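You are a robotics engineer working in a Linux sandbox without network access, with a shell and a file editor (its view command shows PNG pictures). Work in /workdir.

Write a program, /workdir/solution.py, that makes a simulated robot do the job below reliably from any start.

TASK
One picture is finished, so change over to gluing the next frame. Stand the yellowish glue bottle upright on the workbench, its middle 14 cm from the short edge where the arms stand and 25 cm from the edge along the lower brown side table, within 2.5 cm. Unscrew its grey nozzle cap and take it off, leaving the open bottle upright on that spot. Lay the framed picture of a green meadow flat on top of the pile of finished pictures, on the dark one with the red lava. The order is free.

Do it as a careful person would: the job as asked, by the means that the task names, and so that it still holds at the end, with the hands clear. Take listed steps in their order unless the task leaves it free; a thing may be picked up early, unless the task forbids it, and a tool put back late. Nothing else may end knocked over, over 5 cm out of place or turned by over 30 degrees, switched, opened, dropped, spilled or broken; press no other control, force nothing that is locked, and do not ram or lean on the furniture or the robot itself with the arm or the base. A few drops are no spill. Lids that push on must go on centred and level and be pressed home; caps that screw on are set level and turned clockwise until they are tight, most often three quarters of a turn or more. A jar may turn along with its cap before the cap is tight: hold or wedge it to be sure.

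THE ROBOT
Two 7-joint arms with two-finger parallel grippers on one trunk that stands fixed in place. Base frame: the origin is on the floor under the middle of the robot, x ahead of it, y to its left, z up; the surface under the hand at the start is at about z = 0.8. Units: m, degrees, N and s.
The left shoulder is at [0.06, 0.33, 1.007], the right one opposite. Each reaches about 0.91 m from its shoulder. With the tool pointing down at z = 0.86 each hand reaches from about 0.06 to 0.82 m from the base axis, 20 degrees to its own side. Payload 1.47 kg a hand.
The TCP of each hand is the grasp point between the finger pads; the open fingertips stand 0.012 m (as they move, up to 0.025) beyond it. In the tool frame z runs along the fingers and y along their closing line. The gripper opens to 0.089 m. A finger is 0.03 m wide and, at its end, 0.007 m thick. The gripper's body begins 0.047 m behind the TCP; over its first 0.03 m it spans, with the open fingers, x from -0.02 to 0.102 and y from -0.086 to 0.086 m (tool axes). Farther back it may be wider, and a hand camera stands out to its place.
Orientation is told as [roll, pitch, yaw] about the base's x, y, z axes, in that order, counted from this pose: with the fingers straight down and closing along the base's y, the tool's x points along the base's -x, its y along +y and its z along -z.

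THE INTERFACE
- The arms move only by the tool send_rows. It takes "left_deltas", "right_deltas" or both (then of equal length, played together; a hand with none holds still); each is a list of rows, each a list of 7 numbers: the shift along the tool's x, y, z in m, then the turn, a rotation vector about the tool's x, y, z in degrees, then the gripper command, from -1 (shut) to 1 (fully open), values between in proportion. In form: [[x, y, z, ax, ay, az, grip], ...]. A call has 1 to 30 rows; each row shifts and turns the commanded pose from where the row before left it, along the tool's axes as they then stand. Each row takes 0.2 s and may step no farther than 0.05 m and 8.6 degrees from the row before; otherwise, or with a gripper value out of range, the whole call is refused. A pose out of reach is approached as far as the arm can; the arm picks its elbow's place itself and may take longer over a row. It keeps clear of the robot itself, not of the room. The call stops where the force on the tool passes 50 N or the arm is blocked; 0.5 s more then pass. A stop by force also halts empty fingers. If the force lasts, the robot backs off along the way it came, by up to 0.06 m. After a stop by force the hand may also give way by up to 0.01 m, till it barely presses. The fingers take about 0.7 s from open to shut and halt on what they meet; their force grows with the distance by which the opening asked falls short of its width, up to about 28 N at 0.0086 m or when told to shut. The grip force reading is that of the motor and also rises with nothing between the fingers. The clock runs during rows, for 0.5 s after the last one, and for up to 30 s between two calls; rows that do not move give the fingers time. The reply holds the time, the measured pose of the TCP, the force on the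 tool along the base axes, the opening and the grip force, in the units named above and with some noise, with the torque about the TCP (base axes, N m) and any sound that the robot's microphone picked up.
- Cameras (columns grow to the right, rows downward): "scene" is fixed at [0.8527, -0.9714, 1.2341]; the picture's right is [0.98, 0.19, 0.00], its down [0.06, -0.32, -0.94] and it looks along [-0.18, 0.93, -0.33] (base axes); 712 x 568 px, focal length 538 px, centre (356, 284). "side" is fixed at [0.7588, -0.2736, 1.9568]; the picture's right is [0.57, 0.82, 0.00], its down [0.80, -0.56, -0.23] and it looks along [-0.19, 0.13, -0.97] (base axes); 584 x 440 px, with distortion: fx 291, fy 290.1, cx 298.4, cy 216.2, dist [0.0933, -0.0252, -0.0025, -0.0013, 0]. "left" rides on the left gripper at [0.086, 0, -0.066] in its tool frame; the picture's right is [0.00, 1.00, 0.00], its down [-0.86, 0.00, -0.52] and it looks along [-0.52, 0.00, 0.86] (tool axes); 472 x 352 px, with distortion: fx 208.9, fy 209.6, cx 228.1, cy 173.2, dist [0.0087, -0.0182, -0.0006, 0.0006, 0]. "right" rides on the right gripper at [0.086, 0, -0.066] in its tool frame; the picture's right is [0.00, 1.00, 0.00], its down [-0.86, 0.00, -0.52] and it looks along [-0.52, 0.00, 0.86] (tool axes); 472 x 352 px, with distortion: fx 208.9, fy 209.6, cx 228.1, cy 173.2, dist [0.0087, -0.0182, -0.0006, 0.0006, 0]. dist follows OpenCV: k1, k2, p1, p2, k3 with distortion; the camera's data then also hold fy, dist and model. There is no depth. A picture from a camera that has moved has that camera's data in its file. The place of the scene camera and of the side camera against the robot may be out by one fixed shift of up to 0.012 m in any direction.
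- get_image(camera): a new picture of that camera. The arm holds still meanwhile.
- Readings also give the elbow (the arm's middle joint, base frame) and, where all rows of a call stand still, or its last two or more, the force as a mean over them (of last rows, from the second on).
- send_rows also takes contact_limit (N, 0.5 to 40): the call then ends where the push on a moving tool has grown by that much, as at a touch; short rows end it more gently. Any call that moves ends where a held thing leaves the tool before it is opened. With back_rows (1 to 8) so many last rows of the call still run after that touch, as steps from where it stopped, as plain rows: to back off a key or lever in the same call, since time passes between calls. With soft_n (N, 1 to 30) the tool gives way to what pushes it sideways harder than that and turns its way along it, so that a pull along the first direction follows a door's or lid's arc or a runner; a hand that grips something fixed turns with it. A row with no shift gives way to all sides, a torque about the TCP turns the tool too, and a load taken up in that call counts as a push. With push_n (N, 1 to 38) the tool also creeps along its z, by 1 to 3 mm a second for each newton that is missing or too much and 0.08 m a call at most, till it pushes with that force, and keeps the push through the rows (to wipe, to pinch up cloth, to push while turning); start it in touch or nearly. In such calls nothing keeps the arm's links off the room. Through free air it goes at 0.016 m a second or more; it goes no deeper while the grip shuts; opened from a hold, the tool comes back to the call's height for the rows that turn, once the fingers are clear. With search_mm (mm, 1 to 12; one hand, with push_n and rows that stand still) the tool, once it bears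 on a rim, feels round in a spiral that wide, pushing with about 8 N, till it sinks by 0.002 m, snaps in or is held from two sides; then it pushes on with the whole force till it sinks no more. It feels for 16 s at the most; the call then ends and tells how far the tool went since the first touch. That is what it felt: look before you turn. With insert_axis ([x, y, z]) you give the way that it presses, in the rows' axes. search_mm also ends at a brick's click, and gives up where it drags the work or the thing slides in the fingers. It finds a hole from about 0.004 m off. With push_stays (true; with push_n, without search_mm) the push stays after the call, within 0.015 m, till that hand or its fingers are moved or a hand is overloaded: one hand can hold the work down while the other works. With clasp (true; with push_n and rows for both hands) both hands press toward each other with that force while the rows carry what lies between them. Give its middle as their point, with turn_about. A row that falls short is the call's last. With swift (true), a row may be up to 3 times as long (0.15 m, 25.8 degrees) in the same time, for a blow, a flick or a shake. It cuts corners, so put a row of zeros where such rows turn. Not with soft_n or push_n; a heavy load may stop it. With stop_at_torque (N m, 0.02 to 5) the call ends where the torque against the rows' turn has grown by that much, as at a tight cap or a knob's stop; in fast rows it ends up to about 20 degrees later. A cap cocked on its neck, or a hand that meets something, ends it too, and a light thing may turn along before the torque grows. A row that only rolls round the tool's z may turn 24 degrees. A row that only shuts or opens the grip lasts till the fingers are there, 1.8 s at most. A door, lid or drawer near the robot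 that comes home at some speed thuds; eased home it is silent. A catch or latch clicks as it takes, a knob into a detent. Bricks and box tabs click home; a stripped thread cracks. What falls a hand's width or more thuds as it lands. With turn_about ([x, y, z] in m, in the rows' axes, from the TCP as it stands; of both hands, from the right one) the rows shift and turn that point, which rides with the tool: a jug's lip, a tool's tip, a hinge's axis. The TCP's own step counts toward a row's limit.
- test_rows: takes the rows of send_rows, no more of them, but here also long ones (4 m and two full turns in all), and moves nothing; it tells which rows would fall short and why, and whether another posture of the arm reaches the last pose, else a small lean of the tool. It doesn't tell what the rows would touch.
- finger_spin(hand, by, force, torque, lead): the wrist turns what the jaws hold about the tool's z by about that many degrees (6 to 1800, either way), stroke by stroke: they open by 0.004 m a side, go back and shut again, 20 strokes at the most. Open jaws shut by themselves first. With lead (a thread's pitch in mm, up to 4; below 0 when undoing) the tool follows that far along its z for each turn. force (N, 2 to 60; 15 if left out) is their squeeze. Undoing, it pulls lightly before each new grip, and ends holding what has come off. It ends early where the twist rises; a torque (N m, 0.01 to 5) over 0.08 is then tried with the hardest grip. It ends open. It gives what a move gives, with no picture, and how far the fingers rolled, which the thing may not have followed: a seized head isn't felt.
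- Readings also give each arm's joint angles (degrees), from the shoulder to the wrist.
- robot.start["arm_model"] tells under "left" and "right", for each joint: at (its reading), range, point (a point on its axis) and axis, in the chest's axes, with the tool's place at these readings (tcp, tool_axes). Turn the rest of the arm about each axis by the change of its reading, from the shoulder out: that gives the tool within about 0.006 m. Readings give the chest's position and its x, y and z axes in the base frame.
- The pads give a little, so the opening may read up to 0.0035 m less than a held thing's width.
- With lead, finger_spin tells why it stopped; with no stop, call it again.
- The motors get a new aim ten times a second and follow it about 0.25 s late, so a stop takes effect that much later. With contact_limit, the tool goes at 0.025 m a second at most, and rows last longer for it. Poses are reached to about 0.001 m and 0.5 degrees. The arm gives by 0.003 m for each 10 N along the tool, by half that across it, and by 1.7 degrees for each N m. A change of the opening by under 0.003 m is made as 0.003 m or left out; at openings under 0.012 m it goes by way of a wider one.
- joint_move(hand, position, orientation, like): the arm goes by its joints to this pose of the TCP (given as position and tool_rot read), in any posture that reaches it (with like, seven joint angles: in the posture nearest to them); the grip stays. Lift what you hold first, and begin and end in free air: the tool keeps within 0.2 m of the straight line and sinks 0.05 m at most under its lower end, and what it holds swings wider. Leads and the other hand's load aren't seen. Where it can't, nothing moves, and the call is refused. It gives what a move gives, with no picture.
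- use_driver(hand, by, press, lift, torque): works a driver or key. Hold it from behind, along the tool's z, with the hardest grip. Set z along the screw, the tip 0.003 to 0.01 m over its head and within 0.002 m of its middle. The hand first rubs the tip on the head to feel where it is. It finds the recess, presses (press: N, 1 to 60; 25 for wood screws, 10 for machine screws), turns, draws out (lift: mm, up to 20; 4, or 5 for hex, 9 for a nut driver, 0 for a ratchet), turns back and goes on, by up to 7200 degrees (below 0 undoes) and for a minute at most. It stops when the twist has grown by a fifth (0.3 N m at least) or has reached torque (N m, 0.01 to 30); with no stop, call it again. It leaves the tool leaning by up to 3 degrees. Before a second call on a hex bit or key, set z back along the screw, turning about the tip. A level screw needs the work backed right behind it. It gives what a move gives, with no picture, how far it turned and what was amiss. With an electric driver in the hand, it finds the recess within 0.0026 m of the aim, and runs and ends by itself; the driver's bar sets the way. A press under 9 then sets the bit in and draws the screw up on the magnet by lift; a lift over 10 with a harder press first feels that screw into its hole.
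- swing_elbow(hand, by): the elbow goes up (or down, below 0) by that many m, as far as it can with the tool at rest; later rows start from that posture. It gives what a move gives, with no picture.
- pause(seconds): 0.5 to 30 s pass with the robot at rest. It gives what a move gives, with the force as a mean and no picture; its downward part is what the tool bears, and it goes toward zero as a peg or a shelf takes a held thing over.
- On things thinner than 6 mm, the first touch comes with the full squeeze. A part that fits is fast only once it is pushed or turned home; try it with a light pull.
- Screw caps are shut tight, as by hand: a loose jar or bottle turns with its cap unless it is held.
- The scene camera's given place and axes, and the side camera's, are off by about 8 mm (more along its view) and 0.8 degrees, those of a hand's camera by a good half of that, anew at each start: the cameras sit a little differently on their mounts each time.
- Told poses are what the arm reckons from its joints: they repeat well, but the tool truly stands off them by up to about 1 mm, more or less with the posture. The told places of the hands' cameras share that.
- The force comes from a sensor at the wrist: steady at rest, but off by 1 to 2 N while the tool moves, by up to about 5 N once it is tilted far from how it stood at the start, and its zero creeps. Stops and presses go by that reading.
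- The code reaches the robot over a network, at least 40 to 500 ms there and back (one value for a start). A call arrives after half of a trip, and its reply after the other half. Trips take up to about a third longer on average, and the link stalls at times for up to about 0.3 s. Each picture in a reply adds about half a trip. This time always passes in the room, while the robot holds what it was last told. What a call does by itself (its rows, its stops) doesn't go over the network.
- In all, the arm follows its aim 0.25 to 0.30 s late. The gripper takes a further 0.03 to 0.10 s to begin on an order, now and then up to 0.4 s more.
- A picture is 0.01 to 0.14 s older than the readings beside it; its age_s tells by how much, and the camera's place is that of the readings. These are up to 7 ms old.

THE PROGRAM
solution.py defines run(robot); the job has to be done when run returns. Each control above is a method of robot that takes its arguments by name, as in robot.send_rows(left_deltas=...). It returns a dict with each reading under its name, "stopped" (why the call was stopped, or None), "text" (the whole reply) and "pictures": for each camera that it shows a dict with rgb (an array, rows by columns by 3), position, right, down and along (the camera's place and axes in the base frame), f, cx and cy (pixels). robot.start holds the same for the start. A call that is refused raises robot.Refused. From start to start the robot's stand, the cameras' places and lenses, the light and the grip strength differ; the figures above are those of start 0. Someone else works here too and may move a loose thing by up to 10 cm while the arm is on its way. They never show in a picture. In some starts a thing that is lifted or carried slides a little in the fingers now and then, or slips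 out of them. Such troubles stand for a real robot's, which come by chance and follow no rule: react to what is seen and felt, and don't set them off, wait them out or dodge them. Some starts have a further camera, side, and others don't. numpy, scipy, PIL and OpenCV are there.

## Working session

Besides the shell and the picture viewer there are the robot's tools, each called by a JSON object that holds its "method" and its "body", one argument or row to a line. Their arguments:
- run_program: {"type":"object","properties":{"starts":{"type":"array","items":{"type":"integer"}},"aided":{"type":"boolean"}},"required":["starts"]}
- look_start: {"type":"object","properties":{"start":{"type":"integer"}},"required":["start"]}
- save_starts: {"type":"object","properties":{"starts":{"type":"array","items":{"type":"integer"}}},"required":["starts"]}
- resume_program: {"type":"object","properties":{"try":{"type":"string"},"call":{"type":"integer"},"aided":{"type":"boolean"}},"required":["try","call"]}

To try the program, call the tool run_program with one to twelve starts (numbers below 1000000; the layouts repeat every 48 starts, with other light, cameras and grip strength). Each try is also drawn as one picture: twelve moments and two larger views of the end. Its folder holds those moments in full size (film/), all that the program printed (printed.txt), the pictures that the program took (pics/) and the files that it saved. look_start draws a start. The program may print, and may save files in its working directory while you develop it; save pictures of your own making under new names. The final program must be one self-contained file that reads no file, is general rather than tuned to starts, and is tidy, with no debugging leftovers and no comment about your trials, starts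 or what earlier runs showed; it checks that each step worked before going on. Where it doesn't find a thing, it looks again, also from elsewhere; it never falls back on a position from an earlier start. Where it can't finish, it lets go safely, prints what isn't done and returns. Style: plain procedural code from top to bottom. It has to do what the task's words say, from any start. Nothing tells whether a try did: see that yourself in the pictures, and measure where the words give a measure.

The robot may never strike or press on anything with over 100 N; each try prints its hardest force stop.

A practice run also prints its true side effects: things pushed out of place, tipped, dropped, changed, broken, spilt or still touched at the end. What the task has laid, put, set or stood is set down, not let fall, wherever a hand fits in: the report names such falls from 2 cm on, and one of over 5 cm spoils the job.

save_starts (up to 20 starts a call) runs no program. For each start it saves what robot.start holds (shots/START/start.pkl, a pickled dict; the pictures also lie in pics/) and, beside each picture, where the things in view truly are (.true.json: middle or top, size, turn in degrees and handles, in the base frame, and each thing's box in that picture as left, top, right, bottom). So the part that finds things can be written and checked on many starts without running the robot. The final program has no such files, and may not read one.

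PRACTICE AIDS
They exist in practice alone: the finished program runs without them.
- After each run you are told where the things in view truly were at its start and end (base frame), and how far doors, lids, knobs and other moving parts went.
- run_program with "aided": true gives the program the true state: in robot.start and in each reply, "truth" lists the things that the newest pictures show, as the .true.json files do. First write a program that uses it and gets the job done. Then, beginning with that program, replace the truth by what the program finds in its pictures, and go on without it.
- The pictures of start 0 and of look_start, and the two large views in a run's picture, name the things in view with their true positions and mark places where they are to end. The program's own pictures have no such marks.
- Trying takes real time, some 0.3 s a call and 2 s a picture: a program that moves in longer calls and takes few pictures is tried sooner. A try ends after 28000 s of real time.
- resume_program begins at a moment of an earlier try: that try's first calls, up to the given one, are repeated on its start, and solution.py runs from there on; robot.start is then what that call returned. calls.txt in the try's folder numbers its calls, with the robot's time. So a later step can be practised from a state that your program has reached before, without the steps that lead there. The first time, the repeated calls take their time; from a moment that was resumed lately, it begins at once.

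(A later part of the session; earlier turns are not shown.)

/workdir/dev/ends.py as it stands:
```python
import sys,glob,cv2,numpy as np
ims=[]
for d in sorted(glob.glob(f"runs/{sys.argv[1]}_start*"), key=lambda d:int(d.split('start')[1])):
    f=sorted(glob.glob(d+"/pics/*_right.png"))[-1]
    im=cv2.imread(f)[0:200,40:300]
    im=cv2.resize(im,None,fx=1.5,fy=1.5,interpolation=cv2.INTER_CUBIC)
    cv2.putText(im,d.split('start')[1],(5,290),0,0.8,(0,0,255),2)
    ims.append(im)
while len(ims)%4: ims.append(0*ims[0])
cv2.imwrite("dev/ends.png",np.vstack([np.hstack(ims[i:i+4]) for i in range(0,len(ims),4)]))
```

View /workdir/dev/ends.png

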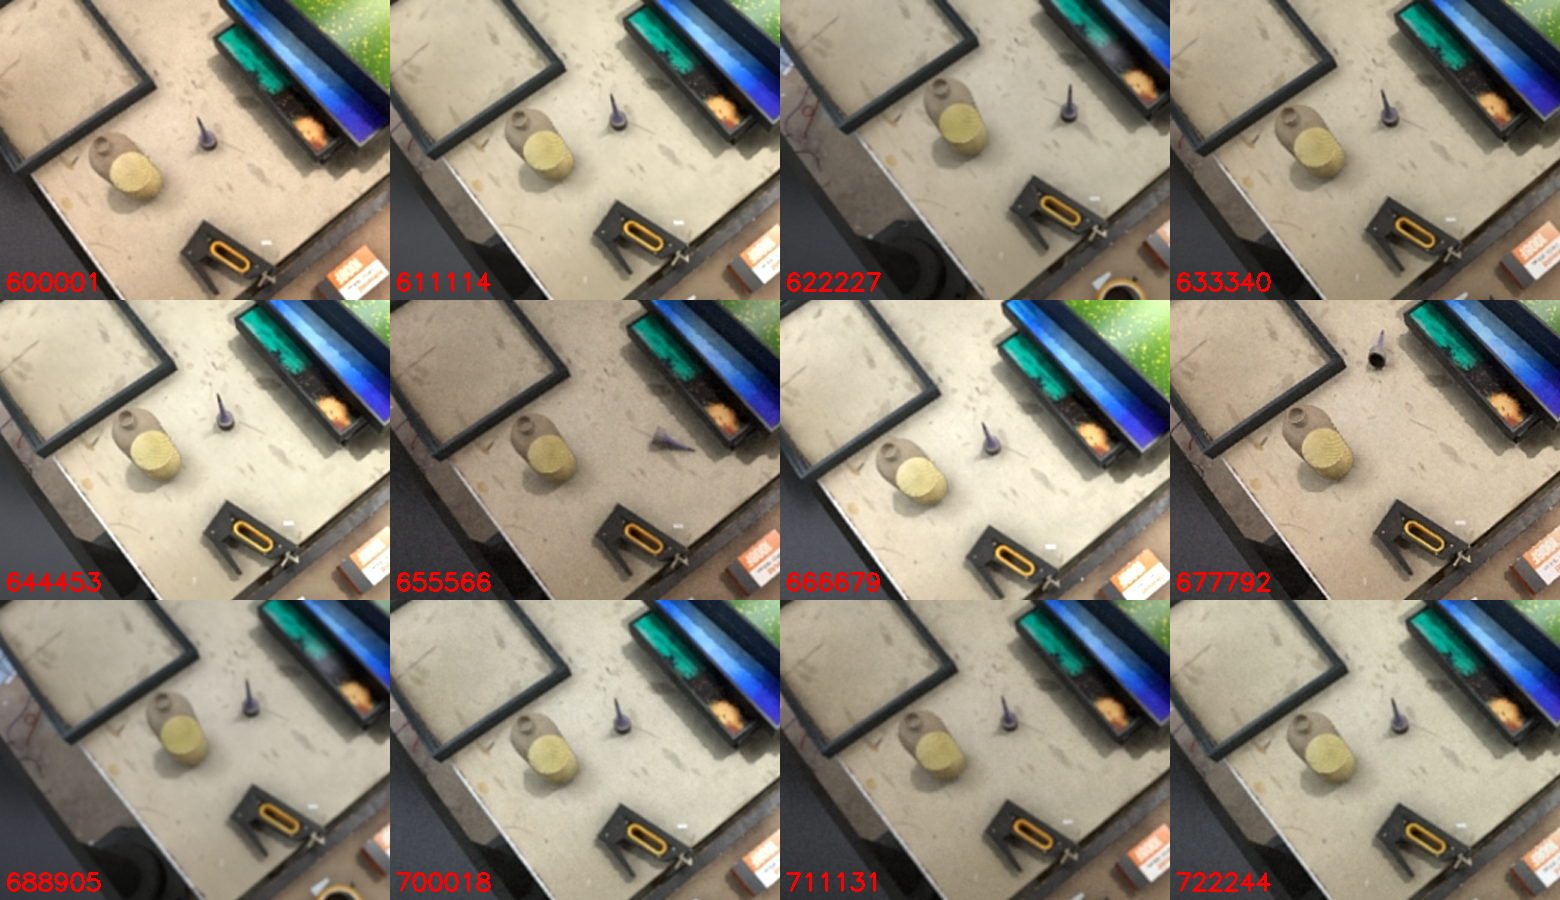

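```bash
cd /workdir && for s in 611114 644453 711131; do echo == $s; awk '{printf "%s:%s ", $1, substr($4,1,1)}' runs/045_start$s/calls.txt; echo; ls runs/045_start$s/pics/*.png | sed 's/.*\///' | tr '\n' ' '; echo; done
```

```text
== 611114
1:j 2:g 3:j 4:g 5:j 6:g 7:j 8:g 9:j 10:g 11:j 12:g 13:j 14:g 15:j 16:j 17:g 18:s 19:g 20:s 21:s 22:s 23:s 24:s 25:s 26:s 27:s 28:s 29:s 30:s 31:j 32:s 33:g 34:g 35:j 36:g 37:j 38:g 39:j 40:s 41:s 42:s 43:s 44:s 45:s 46:s 47:j 48:g 49:j 50:g 51:j 52:g 53:j 54:g 55:j 56:j 57:j 58:g 59:j 60:g 61:j 62:g 63:j 64:g 65:s 66:g 67:s 68:s 69:s 70:s 71:s 72:s 73:s 74:j 75:g 76:s 77:g 78:s 79:g 80:s 81:s 82:s 83:s 84:s 85:j 86:g 87:s 88:g 89:s 90:g 91:s 92:s 93:s 94:s 95:s 96:s 97:s 98:s 99:s 100:s 101:s 102:s 103:s 104:f 105:s 106:s 107:s 108:s 109:s 110:s 111:s 112:s 113:s 114:s 115:j 116:s 117:s 118:s 119:s 120:j 121:j 122:g 123:j 124:g 
000_left.png 000_right.png 000_scene.png 000_side.png 002_right.png 005_right.png 007_right.png 010_left.png 012_left.png 015_left.png 017_right.png 021_left.png 024_left.png 042_right.png 043_left.png 046_left.png 048_left.png 061_right.png 064_left.png 066_left.png 069_left.png 074_right.png 077_right.png 079_left.png 082_left.png 084_left.png 095_right.png 097_right.png 100_right.png 108_right.png 110_right.png 112_right.png 150_right.png 152_right.png 
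== 644453
1:j 2:g 3:j 4:g 5:j 6:g 7:j 8:g 9:j 10:g 11:j 12:g 13:j 14:g 15:j 16:j 17:g 18:s 19:g 20:s 21:s 22:s 23:s 24:s 25:s 26:s 27:s 28:s 29:s 30:s 31:j 32:s 33:g 34:g 35:j 36:g 37:j 38:g 39:j 40:s 41:s 42:s 43:s 44:s 45:s 46:s 47:j 48:g 49:j 50:g 51:j 52:g 53:j 54:g 55:j 56:j 57:j 58:g 59:j 60:g 61:j 62:g 63:j 64:g 65:s 66:g 67:s 68:s 69:s 70:s 71:s 72:s 73:s 74:s 75:s 76:j 77:s 78:j 79:g 80:j 81:g 82:j 83:g 84:j 85:g 86:s 87:g 88:s 89:s 90:s 91:s 92:s 93:s 94:s 95:j 96:g 97:s 98:g 99:s 100:g 101:s 102:s 103:s 104:s 105:s 106:j 107:g 108:s 109:g 110:s 111:g 112:s 113:s 114:s 115:s 116:s 117:s 118:s 119:s 120:s 121:s 122:s 123:s 124:s 125:s 126:s 127:s 128:s 129:s 130:s 131:s 132:s 133:s 134:f 135:s 136:s 137:s 138:s 139:s 140:s 141:s 142:s 143:s 144:s 145:j 146:s 147:s 148:s 149:s 150:j 151:j 152:g 153:j 154:g 
000_left.png 000_right.png 000_scene.png 000_side.png 002_right.png 005_right.png 007_right.png 010_left.png 012_left.png 015_left.png 017_right.png 021_left.png 024_left.png 043_right.png 044_left.png 046_left.png 049_left.png 062_right.png 065_left.png 067_left.png 070_left.png 075_right.png 078_right.png 080_left.png 083_left.png 085_left.png 101_right.png 103_right.png 106_left.png 108_left.png 110_left.png 121_right.png 123_right.png 125_right.png 133_right.png 136_right.png 138_right.png 185_right.png 187_right.png 
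== 711131
1:j 2:g 3:j 4:g 5:j 6:g 7:j 8:g 9:j 10:g 11:j 12:g 13:j 14:g 15:j 16:j 17:g 18:s 19:g 20:s 21:s 22:s 23:s 24:s 25:s 26:s 27:s 28:s 29:s 30:s 31:j 32:s 33:g 34:g 35:j 36:g 37:j 38:g 39:j 40:s 41:s 42:s 43:s 44:s 45:s 46:s 47:j 48:g 49:j 50:g 51:j 52:g 53:j 54:g 55:j 56:j 57:j 58:g 59:j 60:g 61:j 62:g 63:j 64:g 65:s 66:g 67:s 68:s 69:s 70:s 71:s 72:s 73:j 74:j 75:g 76:j 77:g 78:j 79:g 80:j 81:g 82:s 83:g 84:s 85:s 86:s 87:s 88:s 89:s 90:s 91:j 92:g 93:s 94:g 95:s 96:g 97:s 98:s 99:s 100:s 101:s 102:j 103:g 104:s 105:g 106:s 107:g 108:s 109:s 110:s 111:s 112:s 113:s 114:s 115:s 116:s 117:s 118:s 119:s 120:s 121:f 122:s 123:s 124:s 125:s 126:s 127:s 128:s 129:j 130:g 131:s 132:g 133:s 134:g 135:s 136:j 137:s 138:s 139:s 140:s 141:j 142:j 143:g 144:j 145:g 
000_left.png 000_right.png 000_scene.png 000_side.png 002_right.png 005_right.png 007_right.png 010_left.png 012_left.png 015_left.png 017_right.png 021_left.png 024_left.png 043_right.png 044_left.png 046_left.png 049_left.png 062_right.png 065_left.png 067_left.png 070_left.png 075_right.png 078_right.png 080_left.png 083_left.png 085_left.png 096_right.png 098_right.png 101_left.png 103_left.png 105_left.png 116_right.png 118_right.png 120_right.png 128_right.png 130_right.png 133_right.png 159_right.png 162_right.png 164_right.png 174_right.png 176_right.png 
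```

View /workdir/runs/045_start644453/film.png

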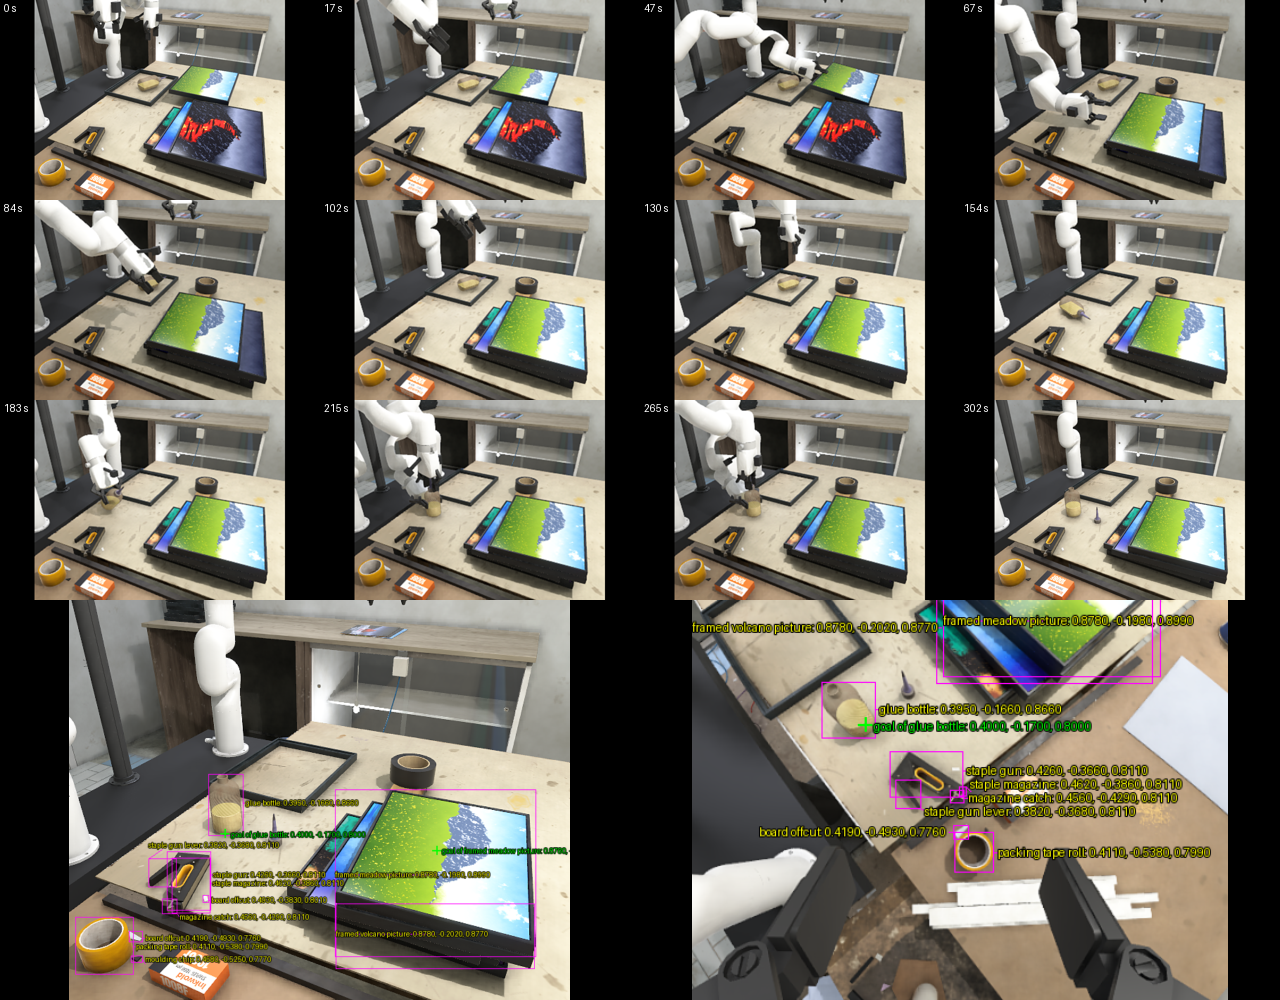

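{"method": "run_program", "body": {
  "starts": [733344,744459,755574,766689,777804,788919,800034,811149,822264,833379,844494,855609]
}}

```text
start 733344: the program ran to its end; ended at 253 s after 129 calls; force stops 0; side effects: none; picture: runs/046_start733344/film.png
truly, at the start (base frame, m): glue bottle middle [0.475, 0.146, 0.834], turned -26.0 degrees; workbench front top [0.49, -0.03, 0.8], turned -90.0 degrees; framed meadow picture middle [0.78, 0.19, 0.877], turned -90.0 degrees; framed volcano picture middle [0.928, -0.202, 0.877], turned -86.0 degrees; nozzle cap middle [0.515, 0.229, 0.834], turned -26.0 degrees; empty picture frame middle [0.438, 0.144, 0.811], turned -92.0 degrees; staple gun middle [0.476, -0.366, 0.811], turned -73.0 degrees; staple gun lever middle [0.432, -0.368, 0.811], turned to -0.0 degrees (shut 0.0, open 26.0); staple magazine middle [0.512, -0.386, 0.811], slid to 0.0003 (shut 0.0, open 0.09)
truly, at the end (base frame, m): glue bottle middle [0.449, -0.169, 0.866], turned 167.0 degrees; workbench front top [0.49, -0.03, 0.8], turned -90.0 degrees; framed meadow picture middle [0.929, -0.201, 0.899], turned -86.0 degrees; framed volcano picture middle [0.928, -0.202, 0.877], turned -86.0 degrees; packing tape roll middle [0.461, -0.538, 0.799], turned -90.0 degrees; staple gun lever middle [0.432, -0.368, 0.811], turned to -0.0 degrees (shut 0.0, open 26.0); magazine catch middle [0.506, -0.429, 0.811], turned to -0.0 degrees (shut 0.0, open 28.0); staple magazine middle [0.512, -0.386, 0.811], slid to 0.0003 (shut 0.0, open 0.09); staple gun middle [0.476, -0.366, 0.811], turned -73.0 degrees; board offcut middle [0.469, -0.493, 0.776], turned -90.0 degrees; moulding chip middle [0.508, -0.525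, 0.777], turned -90.0 degrees; board offcut middle [0.543, -0.383, 0.801], turned -90.0 degrees
truly, parts that move: staple gun lever turns from 0 (shut) to 26 (open) degrees: -0 at the start, -0 to -0 on the way, -0 at the end; staple magazine slides from 0 (shut) to 90 (open) mm: 0.3 at the start, 0.3 to 0.3 on the way, 0.3 at the end; magazine catch turns from 0 (shut) to 28 (open) degrees: -0 at the start, -0 to -0 on the way, -0 at the end
The cap is off, but it slipped out of the fingers and lies where it fell.
Done: the meadow picture lies on the pile and the open bottle stands on its spot.

start 744459: the program ran to its end; ended at 264 s after 133 calls; force stops 0; side effects: none; picture: runs/046_start744459/film.png
truly, at the start (base frame, m): glue bottle middle [0.425, 0.146, 0.834], turned -26.0 degrees; workbench front top [0.44, -0.03, 0.8], turned -90.0 degrees; framed meadow picture middle [0.73, 0.19, 0.877], turned -90.0 degrees; framed volcano picture middle [0.878, -0.202, 0.877], turned -86.0 degrees; nozzle cap middle [0.465, 0.229, 0.834], turned -26.0 degrees; empty picture frame middle [0.388, 0.144, 0.811], turned -92.0 degrees; staple gun middle [0.426, -0.366, 0.811], turned -73.0 degrees; staple gun lever middle [0.382, -0.368, 0.811], turned to -0.0 degrees (shut 0.0, open 26.0); staple magazine middle [0.462, -0.386, 0.811], slid to 0.0003 (shut 0.0, open 0.09)
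truly, at the end (base frame, m): glue bottle middle [0.398, -0.168, 0.866], turned 168.0 degrees; workbench front top [0.44, -0.03, 0.8], turned -90.0 degrees; framed meadow picture middle [0.879, -0.199, 0.899], turned -87.0 degrees; framed volcano picture middle [0.878, -0.202, 0.877], turned -86.0 degrees; magazine catch middle [0.456, -0.429, 0.811], turned to -0.0 degrees (shut 0.0, open 28.0); packing tape roll middle [0.411, -0.538, 0.799], turned -90.0 degrees; staple gun lever middle [0.382, -0.368, 0.811], turned to -0.0 degrees (shut 0.0, open 26.0); staple magazine middle [0.462, -0.386, 0.811], slid to 0.0003 (shut 0.0, open 0.09); staple gun middle [0.426, -0.366, 0.811], turned -73.0 degrees; board offcut middle [0.419, -0.493, 0.776], turned -90.0 degrees
truly, parts that move: staple gun lever turns from 0 (shut) to 26 (open) degrees: -0 at the start, -0 to -0 on the way, -0 at the end; staple magazine slides from 0 (shut) to 90 (open) mm: 0.3 at the start, 0.3 to 0.3 on the way, 0.3 at the end; magazine catch turns from 0 (shut) to 28 (open) degrees: -0 at the start, -0 to -0 on the way, -0 at the end
Done: the meadow picture lies on the pile and the open bottle stands on its spot.

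start 755574: the program ran to its end; ended at 252 s after 133 calls; force stops 0; side effects: none; picture: runs/046_start755574/film.png
truly, at the start (base frame, m): glue bottle middle [0.475, 0.146, 0.834], turned -26.0 degrees; workbench front top [0.49, -0.03, 0.8], turned -90.0 degrees; framed meadow picture middle [0.78, 0.19, 0.877], turned -90.0 degrees; framed volcano picture middle [0.928, -0.202, 0.877], turned -86.0 degrees; nozzle cap middle [0.515, 0.229, 0.834], turned -26.0 degrees; empty picture frame middle [0.438, 0.144, 0.811], turned -92.0 degrees; staple gun middle [0.476, -0.366, 0.811], turned -73.0 degrees; staple gun lever middle [0.432, -0.368, 0.811], turned to -0.0 degrees (shut 0.0, open 26.0); staple magazine middle [0.512, -0.386, 0.811], slid to 0.0003 (shut 0.0, open 0.09); pine test block middle [0.78, 0.19, 0.817], turned -90.0 degrees; board offcut middle [0.543, -0.383, 0.801], turned -90.0 degrees
truly, at the end (base frame, m): glue bottle middle [0.447, -0.167, 0.866], turned 168.0 degrees; workbench front top [0.49, -0.03, 0.8], turned -90.0 degrees; framed meadow picture middle [0.922, -0.201, 0.899], turned -86.0 degrees; framed volcano picture middle [0.928, -0.202, 0.877], turned -86.0 degrees; packing tape roll middle [0.461, -0.538, 0.799], turned -90.0 degrees; staple gun lever middle [0.432, -0.368, 0.811], turned to -0.0 degrees (shut 0.0, open 26.0); magazine catch middle [0.506, -0.429, 0.811], turned to -0.0 degrees (shut 0.0, open 28.0); staple magazine middle [0.512, -0.386, 0.811], slid to 0.0003 (shut 0.0, open 0.09); staple gun middle [0.476, -0.366, 0.811], turned -73.0 degrees; board offcut middle [0.469, -0.493, 0.776], turned -90.0 degrees; moulding chip middle [0.508, -0.525, 0.777], turned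 -90.0 degrees; board offcut middle [0.543, -0.383, 0.801], turned -90.0 degrees
truly, parts that move: staple gun lever turns from 0 (shut) to 26 (open) degrees: -0 at the start, -0 to -0 on the way, -0 at the end; staple magazine slides from 0 (shut) to 90 (open) mm: 0.3 at the start, 0.3 to 0.3 on the way, 0.3 at the end; magazine catch turns from 0 (shut) to 28 (open) degrees: -0 at the start, -0 to -0 on the way, -0 at the end
Done: the meadow picture lies on the pile and the open bottle stands on its spot.

start 766689: the program ran to its end; ended at 260 s after 124 calls; force stops 0; side effects: none; picture: runs/046_start766689/film.png
truly, at the start (base frame, m): glue bottle middle [0.425, 0.146, 0.834], turned -26.0 degrees; workbench front top [0.44, -0.03, 0.8], turned -90.0 degrees; framed meadow picture middle [0.73, 0.19, 0.877], turned -90.0 degrees; framed volcano picture middle [0.878, -0.201, 0.877], turned -86.0 degrees; nozzle cap middle [0.464, 0.229, 0.834], turned -26.0 degrees; empty picture frame middle [0.387, 0.144, 0.811], turned -92.0 degrees; pine test block middle [0.73, 0.19, 0.817], turned -90.0 degrees; staple gun middle [0.426, -0.366, 0.811], turned -73.0 degrees; staple gun lever middle [0.382, -0.368, 0.811], turned to -0.0 degrees (shut 0.0, open 26.0)
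truly, at the end (base frame, m): glue bottle middle [0.399, -0.169, 0.866], turned 169.0 degrees; workbench front top [0.44, -0.03, 0.8], turned -90.0 degrees; framed meadow picture middle [0.878, -0.202, 0.899], turned -86.0 degrees; framed volcano picture middle [0.879, -0.202, 0.877], turned -86.0 degrees; magazine catch middle [0.456, -0.429, 0.811], turned to -0.0 degrees (shut 0.0, open 28.0); packing tape roll middle [0.411, -0.538, 0.799], turned -90.0 degrees; staple gun lever middle [0.382, -0.368, 0.811], turned to -0.0 degrees (shut 0.0, open 26.0); staple magazine middle [0.462, -0.386, 0.811], slid to 0.0003 (shut 0.0, open 0.09); staple gun middle [0.426, -0.366, 0.811], turned -73.0 degrees; board offcut middle [0.419, -0.493, 0.776], turned -90.0 degrees
truly, parts that move: staple gun lever turns from 0 (shut) to 26 (open) degrees: -0 at the start, -0 to -0 on the way, -0 at the end; staple magazine slides from 0 (shut) to 90 (open) mm: 0.3 at the start, 0.3 to 0.3 on the way, 0.3 at the end; magazine catch turns from 0 (shut) to 28 (open) degrees: -0 at the start, -0 to -0 on the way, -0 at the end
Done: the meadow picture lies on the pile and the open bottle stands on its spot.

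start 777804: the program ran to its end; ended at 260 s after 124 calls; force stops 0; side effects: none; picture: runs/046_start777804/film.png
truly, at the start (base frame, m): glue bottle middle [0.475, 0.146, 0.834], turned -26.0 degrees; workbench front top [0.49, -0.03, 0.8], turned -90.0 degrees; framed meadow picture middle [0.78, 0.19, 0.877], turned -90.0 degrees; framed volcano picture middle [0.928, -0.202, 0.877], turned -86.0 degrees; nozzle cap middle [0.515, 0.229, 0.834], turned -26.0 degrees; empty picture frame middle [0.438, 0.144, 0.811], turned -92.0 degrees; staple gun middle [0.476, -0.366, 0.811], turned -73.0 degrees; staple gun lever middle [0.432, -0.368, 0.811], turned to -0.0 degrees (shut 0.0, open 26.0); staple magazine middle [0.512, -0.386, 0.811], slid to 0.0003 (shut 0.0, open 0.09)
truly, at the end (base frame, m): glue bottle middle [0.448, -0.169, 0.866], turned 167.0 degrees; workbench front top [0.49, -0.03, 0.8], turned -90.0 degrees; framed meadow picture middle [0.929, -0.202, 0.899], turned -86.0 degrees; framed volcano picture middle [0.928, -0.202, 0.877], turned -86.0 degrees; packing tape roll middle [0.461, -0.538, 0.799], turned -90.0 degrees; staple gun lever middle [0.432, -0.368, 0.811], turned to -0.0 degrees (shut 0.0, open 26.0); magazine catch middle [0.506, -0.429, 0.811], turned to -0.0 degrees (shut 0.0, open 28.0); staple magazine middle [0.512, -0.386, 0.811], slid to 0.0003 (shut 0.0, open 0.09); staple gun middle [0.476, -0.366, 0.811], turned -73.0 degrees; board offcut middle [0.469, -0.493, 0.776], turned -90.0 degrees; moulding chip middle [0.508, -0.525, 0.777], turned -90.0 degrees; board offcut middle [0.543, -0.383, 0.801], turned -90.0 degrees
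truly, parts that move: staple gun lever turns from 0 (shut) to 26 (open) degrees: -0 at the start, -0 to -0 on the way, -0 at the end; staple magazine slides from 0 (shut) to 90 (open) mm: 0.3 at the start, 0.3 to 0.3 on the way, 0.3 at the end; magazine catch turns from 0 (shut) to 28 (open) degrees: -0 at the start, -0 to -0 on the way, -0 at the end
Done: the meadow picture lies on the pile and the open bottle stands on its spot.

start 788919: the program ran to its end; ended at 257 s after 124 calls; force stops 0; side effects: none; picture: runs/046_start788919/film.png
truly, at the start (base frame, m): glue bottle middle [0.425, 0.146, 0.834], turned -26.0 degrees; workbench front top [0.44, -0.03, 0.8], turned -90.0 degrees; framed meadow picture middle [0.73, 0.19, 0.877], turned -90.0 degrees; framed volcano picture middle [0.878, -0.202, 0.877], turned -86.0 degrees; nozzle cap middle [0.465, 0.229, 0.834], turned -26.0 degrees; empty picture frame middle [0.388, 0.144, 0.811], turned -92.0 degrees; staple gun middle [0.426, -0.366, 0.811], turned -73.0 degrees; staple gun lever middle [0.382, -0.368, 0.811], turned to -0.0 degrees (shut 0.0, open 26.0); staple magazine middle [0.462, -0.386, 0.811], slid to 0.0003 (shut 0.0, open 0.09); board offcut middle [0.493, -0.383, 0.801], turned -90.0 degrees
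truly, at the end (base frame, m): glue bottle middle [0.397, -0.168, 0.866], turned 167.0 degrees; workbench front top [0.44, -0.03, 0.8], turned -90.0 degrees; framed meadow picture middle [0.879, -0.198, 0.899], turned -87.0 degrees; framed volcano picture middle [0.879, -0.202, 0.877], turned -86.0 degrees; magazine catch middle [0.456, -0.429, 0.811], turned to -0.0 degrees (shut 0.0, open 28.0); packing tape roll middle [0.411, -0.538, 0.799], turned -90.0 degrees; staple gun lever middle [0.382, -0.368, 0.811], turned to -0.0 degrees (shut 0.0, open 26.0); staple magazine middle [0.462, -0.386, 0.811], slid to 0.0003 (shut 0.0, open 0.09); staple gun middle [0.426, -0.366, 0.811], turned -73.0 degrees; board offcut middle [0.419, -0.493, 0.776], turned -90.0 degrees; board offcut middle [0.493, -0.383, 0.801], turned -90.0 degrees; moulding chip middle [0.458, -0.525, 0.777], turned -90.0 degrees
truly, parts that move: staple gun lever turns from 0 (shut) to 26 (open) degrees: -0 at the start, -0 to -0 on the way, -0 at the end; staple magazine slides from 0 (shut) to 90 (open) mm: 0.3 at the start, 0.3 to 0.3 on the way, 0.3 at the end; magazine catch turns from 0 (shut) to 28 (open) degrees: -0 at the start, -0 to -0 on the way, -0 at the end
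Done: the meadow picture lies on the pile and the open bottle stands on its spot.

start 800034: the program ran to its end; ended at 267 s after 133 calls; force stops 0; side effects: none; picture: runs/046_start800034/film.png
truly, at the start (base frame, m): glue bottle middle [0.475, 0.146, 0.834], turned -26.0 degrees; workbench front top [0.49, -0.03, 0.8], turned -90.0 degrees; framed meadow picture middle [0.78, 0.19, 0.877], turned -90.0 degrees; framed volcano picture middle [0.928, -0.202, 0.877], turned -86.0 degrees; empty picture frame middle [0.438, 0.144, 0.811], turned -92.0 degrees; nozzle cap middle [0.515, 0.229, 0.834], turned -26.0 degrees; staple gun middle [0.476, -0.366, 0.811], turned -73.0 degrees; staple gun lever middle [0.432, -0.368, 0.811], turned to -0.0 degrees (shut 0.0, open 26.0); staple magazine middle [0.512, -0.386, 0.811], slid to 0.0003 (shut 0.0, open 0.09)
truly, at the end (base frame, m): glue bottle middle [0.446, -0.169, 0.866], turned 168.0 degrees; workbench front top [0.49, -0.03, 0.8], turned -90.0 degrees; framed meadow picture middle [0.928, -0.199, 0.899], turned -87.0 degrees; framed volcano picture middle [0.928, -0.202, 0.877], turned -86.0 degrees; packing tape roll middle [0.461, -0.538, 0.799], turned -90.0 degrees; staple gun lever middle [0.432, -0.368, 0.811], turned to -0.0 degrees (shut 0.0, open 26.0); magazine catch middle [0.506, -0.429, 0.811], turned to -0.0 degrees (shut 0.0, open 28.0); staple magazine middle [0.512, -0.386, 0.811], slid to 0.0003 (shut 0.0, open 0.09); staple gun middle [0.476, -0.366, 0.811], turned -73.0 degrees; board offcut middle [0.469, -0.493, 0.776], turned -90.0 degrees
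truly, parts that move: staple gun lever turns from 0 (shut) to 26 (open) degrees: -0 at the start, -0 to -0 on the way, -0 at the end; staple magazine slides from 0 (shut) to 90 (open) mm: 0.3 at the start, 0.3 to 0.3 on the way, 0.3 at the end; magazine catch turns from 0 (shut) to 28 (open) degrees: -0 at the start, -0 to -0 on the way, -0 at the end
Done: the meadow picture lies on the pile and the open bottle stands on its spot.

start 811149: the program ran to its end; ended at 245 s after 127 calls; force stops 0; side effects: none; picture: runs/046_start811149/film.png
truly, at the start (base frame, m): glue bottle middle [0.425, 0.146, 0.834], turned -26.0 degrees; workbench front top [0.44, -0.03, 0.8], turned -90.0 degrees; framed meadow picture middle [0.73, 0.19, 0.877], turned -90.0 degrees; framed volcano picture middle [0.878, -0.202, 0.877], turned -86.0 degrees; nozzle cap middle [0.465, 0.229, 0.834], turned -26.0 degrees; empty picture frame middle [0.388, 0.144, 0.811], turned -92.0 degrees; staple gun middle [0.426, -0.366, 0.811], turned -73.0 degrees; staple gun lever middle [0.382, -0.368, 0.811], turned to -0.0 degrees (shut 0.0, open 26.0); staple magazine middle [0.462, -0.386, 0.811], slid to 0.0003 (shut 0.0, open 0.09); pine test block middle [0.73, 0.19, 0.817], turned -90.0 degrees
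truly, at the end (base frame, m): glue bottle middle [0.399, -0.169, 0.866], turned 167.0 degrees; workbench front top [0.44, -0.03, 0.8], turned -90.0 degrees; framed meadow picture middle [0.878, -0.201, 0.899], turned -86.0 degrees; framed volcano picture middle [0.878, -0.202, 0.877], turned -86.0 degrees; magazine catch middle [0.456, -0.429, 0.811], turned to -0.0 degrees (shut 0.0, open 28.0); packing tape roll middle [0.411, -0.538, 0.799], turned -90.0 degrees; staple gun lever middle [0.382, -0.368, 0.811], turned to -0.0 degrees (shut 0.0, open 26.0); staple magazine middle [0.462, -0.386, 0.811], slid to 0.0003 (shut 0.0, open 0.09); staple gun middle [0.426, -0.366, 0.811], turned -73.0 degrees; board offcut middle [0.419, -0.493, 0.776], turned -90.0 degrees
truly, parts that move: staple gun lever turns from 0 (shut) to 26 (open) degrees: -0 at the start, -0 to -0 on the way, -0 at the end; staple magazine slides from 0 (shut) to 90 (open) mm: 0.3 at the start, 0.3 to 0.3 on the way, 0.3 at the end; magazine catch turns from 0 (shut) to 28 (open) degrees: -0 at the start, -0 to -0 on the way, -0 at the end
The cap is off, but it slipped out of the fingers and lies where it fell.
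Done: the meadow picture lies on the pile and the open bottle stands on its spot.

start 822264: the program ran to its end; ended at 303 s after 127 calls; force stops 0; side effects: none; picture: runs/046_start822264/film.png
truly, at the start (base frame, m): glue bottle middle [0.425, 0.146, 0.834], turned -26.0 degrees; workbench front top [0.44, -0.03, 0.8], turned -90.0 degrees; framed meadow picture middle [0.73, 0.19, 0.877], turned -90.0 degrees; framed volcano picture middle [0.878, -0.202, 0.877], turned -86.0 degrees; nozzle cap middle [0.465, 0.229, 0.834], turned -26.0 degrees; empty picture frame middle [0.388, 0.144, 0.811], turned -92.0 degrees; staple gun middle [0.426, -0.366, 0.811], turned -73.0 degrees; staple gun lever middle [0.382, -0.368, 0.811], turned to -0.0 degrees (shut 0.0, open 26.0); staple magazine middle [0.462, -0.386, 0.811], slid to 0.0003 (shut 0.0, open 0.09)
truly, at the end (base frame, m): glue bottle middle [0.398, -0.168, 0.866], turned 168.0 degrees; workbench front top [0.44, -0.03, 0.8], turned -90.0 degrees; framed meadow picture middle [0.88, -0.203, 0.899], turned -86.0 degrees; framed volcano picture middle [0.878, -0.202, 0.877], turned -86.0 degrees; magazine catch middle [0.456, -0.429, 0.811], turned to -0.0 degrees (shut 0.0, open 28.0); packing tape roll middle [0.411, -0.538, 0.799], turned -90.0 degrees; staple gun lever middle [0.382, -0.368, 0.811], turned to -0.0 degrees (shut 0.0, open 26.0); staple magazine middle [0.462, -0.386, 0.811], slid to 0.0003 (shut 0.0, open 0.09); staple gun middle [0.426, -0.366, 0.811], turned -73.0 degrees; board offcut middle [0.419, -0.493, 0.776], turned -90.0 degrees
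truly, parts that move: staple gun lever turns from 0 (shut) to 26 (open) degrees: -0 at the start, -0 to -0 on the way, -0 at the end; staple magazine slides from 0 (shut) to 90 (open) mm: 0.3 at the start, 0.3 to 0.3 on the way, 0.3 at the end; magazine catch turns from 0 (shut) to 28 (open) degrees: -0 at the start, -0 to -0 on the way, -0 at the end
The cap is off, but it slipped out of the fingers and lies where it fell.
Done: the meadow picture lies on the pile and the open bottle stands on its spot.

start 833379: the program ran to its end; ended at 241 s after 124 calls; force stops 0; side effects: none; picture: runs/046_start833379/film.png
truly, at the start (base frame, m): glue bottle middle [0.475, 0.146, 0.834], turned -26.0 degrees; workbench front top [0.49, -0.03, 0.8], turned -90.0 degrees; framed meadow picture middle [0.78, 0.19, 0.877], turned -90.0 degrees; framed volcano picture middle [0.928, -0.202, 0.877], turned -86.0 degrees; nozzle cap middle [0.515, 0.229, 0.834], turned -26.0 degrees; empty picture frame middle [0.438, 0.144, 0.811], turned -92.0 degrees; staple gun middle [0.476, -0.366, 0.811], turned -73.0 degrees; staple gun lever middle [0.432, -0.368, 0.811], turned to -0.0 degrees (shut 0.0, open 26.0); staple magazine middle [0.512, -0.386, 0.811], slid to 0.0003 (shut 0.0, open 0.09); board offcut middle [0.543, -0.383, 0.801], turned -90.0 degrees; magazine catch middle [0.506, -0.429, 0.811], turned to -0.0 degrees (shut 0.0, open 28.0)
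truly, at the end (base frame, m): glue bottle middle [0.448, -0.169, 0.866], turned 168.0 degrees; workbench front top [0.49, -0.03, 0.8], turned -90.0 degrees; framed meadow picture middle [0.93, -0.2, 0.899], turned -87.0 degrees; framed volcano picture middle [0.928, -0.202, 0.877], turned -86.0 degrees; packing tape roll middle [0.461, -0.538, 0.799], turned -90.0 degrees; staple gun lever middle [0.432, -0.368, 0.811], turned to -0.0 degrees (shut 0.0, open 26.0); magazine catch middle [0.506, -0.429, 0.811], turned to -0.0 degrees (shut 0.0, open 28.0); staple magazine middle [0.512, -0.386, 0.811], slid to 0.0003 (shut 0.0, open 0.09); staple gun middle [0.476, -0.366, 0.811], turned -73.0 degrees; board offcut middle [0.469, -0.493, 0.776], turned -90.0 degrees; moulding chip middle [0.508, -0.525, 0.777], turned -90.0 degrees; board offcut middle [0.543, -0.383, 0.801], turned -90.0 degrees
truly, parts that move: staple gun lever turns from 0 (shut) to 26 (open) degrees: -0 at the start, -0 to -0 on the way, -0 at the end; staple magazine slides from 0 (shut) to 90 (open) mm: 0.3 at the start, 0.3 to 0.3 on the way, 0.3 at the end; magazine catch turns from 0 (shut) to 28 (open) degrees: -0 at the start, -0 to -0 on the way, -0 at the end
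Done: the meadow picture lies on the pile and the open bottle stands on its spot.

start 844494: the program ran to its end; ended at 263 s after 133 calls; force stops 0; side effects: none; picture: runs/046_start844494/film.png
truly, at the start (base frame, m): glue bottle middle [0.425, 0.146, 0.834], turned -26.0 degrees; workbench front top [0.44, -0.03, 0.8], turned -90.0 degrees; framed meadow picture middle [0.73, 0.19, 0.877], turned -90.0 degrees; framed volcano picture middle [0.878, -0.202, 0.877], turned -86.0 degrees; nozzle cap middle [0.465, 0.229, 0.834], turned -26.0 degrees; empty picture frame middle [0.388, 0.144, 0.811], turned -92.0 degrees; staple gun middle [0.426, -0.366, 0.811], turned -73.0 degrees; staple gun lever middle [0.382, -0.368, 0.811], turned to -0.0 degrees (shut 0.0, open 26.0); staple magazine middle [0.462, -0.386, 0.811], slid to 0.0003 (shut 0.0, open 0.09); board offcut middle [0.493, -0.383, 0.801], turned -90.0 degrees; magazine catch middle [0.456, -0.429, 0.811], turned to -0.0 degrees (shut 0.0, open 28.0)
truly, at the end (base frame, m): glue bottle middle [0.396, -0.169, 0.866], turned 168.0 degrees; workbench front top [0.44, -0.03, 0.8], turned -90.0 degrees; framed meadow picture middle [0.878, -0.197, 0.899], turned -87.0 degrees; framed volcano picture middle [0.878, -0.202, 0.877], turned -86.0 degrees; magazine catch middle [0.456, -0.429, 0.811], turned to -0.0 degrees (shut 0.0, open 28.0); packing tape roll middle [0.411, -0.538, 0.799], turned -90.0 degrees; staple gun lever middle [0.382, -0.368, 0.811], turned to -0.0 degrees (shut 0.0, open 26.0); staple magazine middle [0.462, -0.386, 0.811], slid to 0.0003 (shut 0.0, open 0.09); staple gun middle [0.426, -0.366, 0.811], turned -73.0 degrees; board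 offcut middle [0.419, -0.493, 0.776], turned -90.0 degrees
truly, parts that move: staple gun lever turns from 0 (shut) to 26 (open) degrees: -0 at the start, -0 to -0 on the way, -0 at the end; staple magazine slides from 0 (shut) to 90 (open) mm: 0.3 at the start, 0.3 to 0.3 on the way, 0.3 at the end; magazine catch turns from 0 (shut) to 28 (open) degrees: -0 at the start, -0 to -0 on the way, -0 at the end
Done: the meadow picture lies on the pile and the open bottle stands on its spot.

start 855609: the program ran to its end; ended at 242 s after 127 calls; force stops 0; side effects: none; picture: runs/046_start855609/film.png
truly, at the start (base frame, m): glue bottle middle [0.475, 0.146, 0.834], turned -26.0 degrees; workbench front top [0.49, -0.03, 0.8], turned -90.0 degrees; framed meadow picture middle [0.78, 0.19, 0.877], turned -90.0 degrees; framed volcano picture middle [0.928, -0.202, 0.877], turned -86.0 degrees; empty picture frame middle [0.438, 0.144, 0.811], turned -92.0 degrees; nozzle cap middle [0.515, 0.229, 0.834], turned -26.0 degrees; staple gun middle [0.476, -0.366, 0.811], turned -73.0 degrees; staple gun lever middle [0.432, -0.368, 0.811], turned to -0.0 degrees (shut 0.0, open 26.0)
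truly, at the end (base frame, m): glue bottle middle [0.449, -0.169, 0.866], turned 167.0 degrees; workbench front top [0.49, -0.03, 0.8], turned -90.0 degrees; framed meadow picture middle [0.922, -0.2, 0.899], turned -86.0 degrees; framed volcano picture middle [0.928, -0.202, 0.877], turned -86.0 degrees; packing tape roll middle [0.461, -0.538, 0.799], turned -90.0 degrees; staple gun lever middle [0.432, -0.368, 0.811], turned to -0.0 degrees (shut 0.0, open 26.0); magazine catch middle [0.506, -0.429, 0.811], turned to -0.0 degrees (shut 0.0, open 28.0); staple magazine middle [0.512, -0.386, 0.811], slid to 0.0003 (shut 0.0, open 0.09); staple gun middle [0.476, -0.366, 0.811], turned -73.0 degrees; board offcut middle [0.469, -0.493, 0.776], turned -90.0 degrees; moulding chip middle [0.508, -0.525, 0.777], turned -90.0 degrees; board offcut middle [0.543, -0.383, 0.801], turned -90.0 degrees
truly, parts that move: staple gun lever turns from 0 (shut) to 26 (open) degrees: -0 at the start, -0 to -0 on the way, -0 at the end; staple magazine slides from 0 (shut) to 90 (open) mm: 0.3 at the start, 0.3 to 0.3 on the way, 0.3 at the end; magazine catch turns from 0 (shut) to 28 (open) degrees: -0 at the start, -0 to -0 on the way, -0 at the end
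The cap is off, but it slipped out of the fingers and lies where it fell.
Done: the meadow picture lies on the pile and the open bottle stands on its spot.
```

```bash
cd /workdir && python3 dev/ends.py 046 && for s in 733344 811149 822264 855609; do echo == $s; tail -n 27 runs/046_start$s/calls.txt | head -n 14 | awk '{printf "%s:%s:%s ", $1,$2,$4}'; echo; done; cat dev/mk.sh; cat dev/wrap.py
```

```text
== 733344
103:188.0:send_rows 104:211.6:finger_spin 105:212.5:send_rows 106:214.5:send_rows 107:216.2:send_rows 108:218.7:send_rows 109:220.3:send_rows 110:221.6:send_rows 111:223.2:send_rows 112:224.9:send_rows 113:227.3:joint_move 114:227.4:get_image 115:228.9:send_rows 116:229.0:get_image 
== 811149
101:181.6:send_rows 102:183.0:send_rows 103:183.8:send_rows 104:207.5:finger_spin 105:208.3:send_rows 106:210.4:send_rows 107:212.0:send_rows 108:213.0:send_rows 109:214.6:send_rows 110:215.5:send_rows 111:218.8:joint_move 112:218.9:get_image 113:220.4:send_rows 114:220.5:get_image 
== 822264
101:227.4:send_rows 102:228.7:send_rows 103:253.1:finger_spin 104:254.3:send_rows 105:256.8:send_rows 106:258.9:send_rows 107:261.9:send_rows 108:263.5:send_rows 109:265.5:send_rows 110:266.7:send_rows 111:269.5:joint_move 112:270.0:get_image 113:272.1:send_rows 114:272.6:get_image 
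== 855609
101:179.7:send_rows 102:180.5:send_rows 103:203.7:finger_spin 104:204.6:send_rows 105:206.6:send_rows 106:208.3:send_rows 107:210.8:send_rows 108:212.0:send_rows 109:213.6:send_rows 110:214.4:send_rows 111:217.0:joint_move 112:217.1:get_image 113:218.5:send_rows 114:218.6:get_image 
#!/bin/bash
cd /workdir
if [ -z "$1" ]; then cat dev/main.py dev/wrap.py > solution.py; else (cat dev/main.py dev/wrap.py; sed "s|PLAN_HERE|$1|" dev/inject.py) > solution.py; fi
python3 -c "import ast;ast.parse(open('solution.py').read())"


# ======== development logging only
import pickle as _pk, time as _tm, sys as _sys
np.set_printoptions(precision=4, suppress=True, linewidth=250)
_log = open("log.txt", "w")
_T = {}
def _p(*a): print(*a, file=_log, flush=True)
def _truth(r):
    for t in r.get("truth", []):
        if "centre" in t and "yaw" in t:
            k = (t["centre"], t["yaw"], t.get("tilt"))
            if t["name"] != "board offcut" and t["name"] in _T and k != _T[t["name"]] or t["name"] not in _T and t["name"] in ("glue bottle", "nozzle cap", "framed meadow picture", "framed volcano picture"): _p("        >", t["name"], k)
            _T[t["name"]] = k
_shots = []
class _Proxy:
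    def __init__(s, r): s.r = r; s.start = r.start; s.Refused = r.Refused; s.n = 0; _truth(r.start)
    def __getattr__(s, name):
        def call(**kw):
            who = [f.f_code.co_name for f in (_sys._getframe(i) for i in range(1, 8)) if f.f_code.co_name not in ("call", "<listcomp>", "<genexpr>", "act", "send", "move", "shift_by", "snapshot", "look", "travel", "grip", "go_to", "roll")][0]
            try: r = getattr(s.r, name)(**kw)
            except s.Refused as e: _p("REFUSED", name, who, kw, e); raise
            s.n += 1
            if name == "get_image":
                _truth(r); _shots.append((s.n, who, kw["camera"], r["pictures"][kw["camera"]], dict(_T))); _p(s.n, who, "image", kw["camera"], "#%d" % (len(_shots) - 1))
            else:
                h = kw.get("hand") or ("left" if "left_deltas" in kw else "right")
                _p(s.n, who, name[:5], h[0], "t%.0f" % r["clock"], r[h + "_position"], r[h + "_tool_rot"], "F", r[h + "_force"], "M", r[h + "_moment"], "o", r[h + "_opening"], r[h + "_grasp_force"], "q", [round(q) for q in r[h + "_joint angles"]], ("STOP " + r["stopped"][:70]) if r["stopped"] else "", " ".join(l for l in r["text"].split("\n") if l.startswith(("fingers rolled", "sound", "heard"))))
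                _truth(r)
            return r
        return call
def _watch(name, show):
    f = globals()[name]
    def g(*a, **k):
        t = _tm.time(); r = f(*a, **k); _p("    =", name, show(r, *a), "%.1fs" % (_tm.time() - t)); return r
    globals()[name] = g
_watch("find_picture", lambda r, v, c: (c, r and (r[0] - 0.011 * UP, round(heading_of(r[1][:, 0]) - 90, 1), round(tilt_of(r[1][:, 2]), 1), np.array([rail_contrast([w], *r) for w in v]).round(2))))
_watch("has_moved", lambda r, v, p, c: (c, r, round(rail_contrast([v], *p), 2)))
_watch("fit_bottle", lambda r, v, *a: r and (r[0], round(heading_of(r[1])), round(tilt_of(r[1]), 1), np.array([bottle_match([w], *r) for w in v]).round(2).tolist()))
_watch("find_spot", lambda r, v: r)
_watch("free_place", lambda r, *a: r)
_watch("calibrate", lambda r, v: [np.r_[m[:3] * 1000, m[3:]].round(1).tolist() for m in state["mount"].values()])
_run = run
def run(robot):
    try: _run(_Proxy(robot))
    finally: _pk.dump(dict(shots=_shots, start=robot.start, mount=state.get("mount"), white=state.get("white")), open("shots.pkl", "wb"))
```

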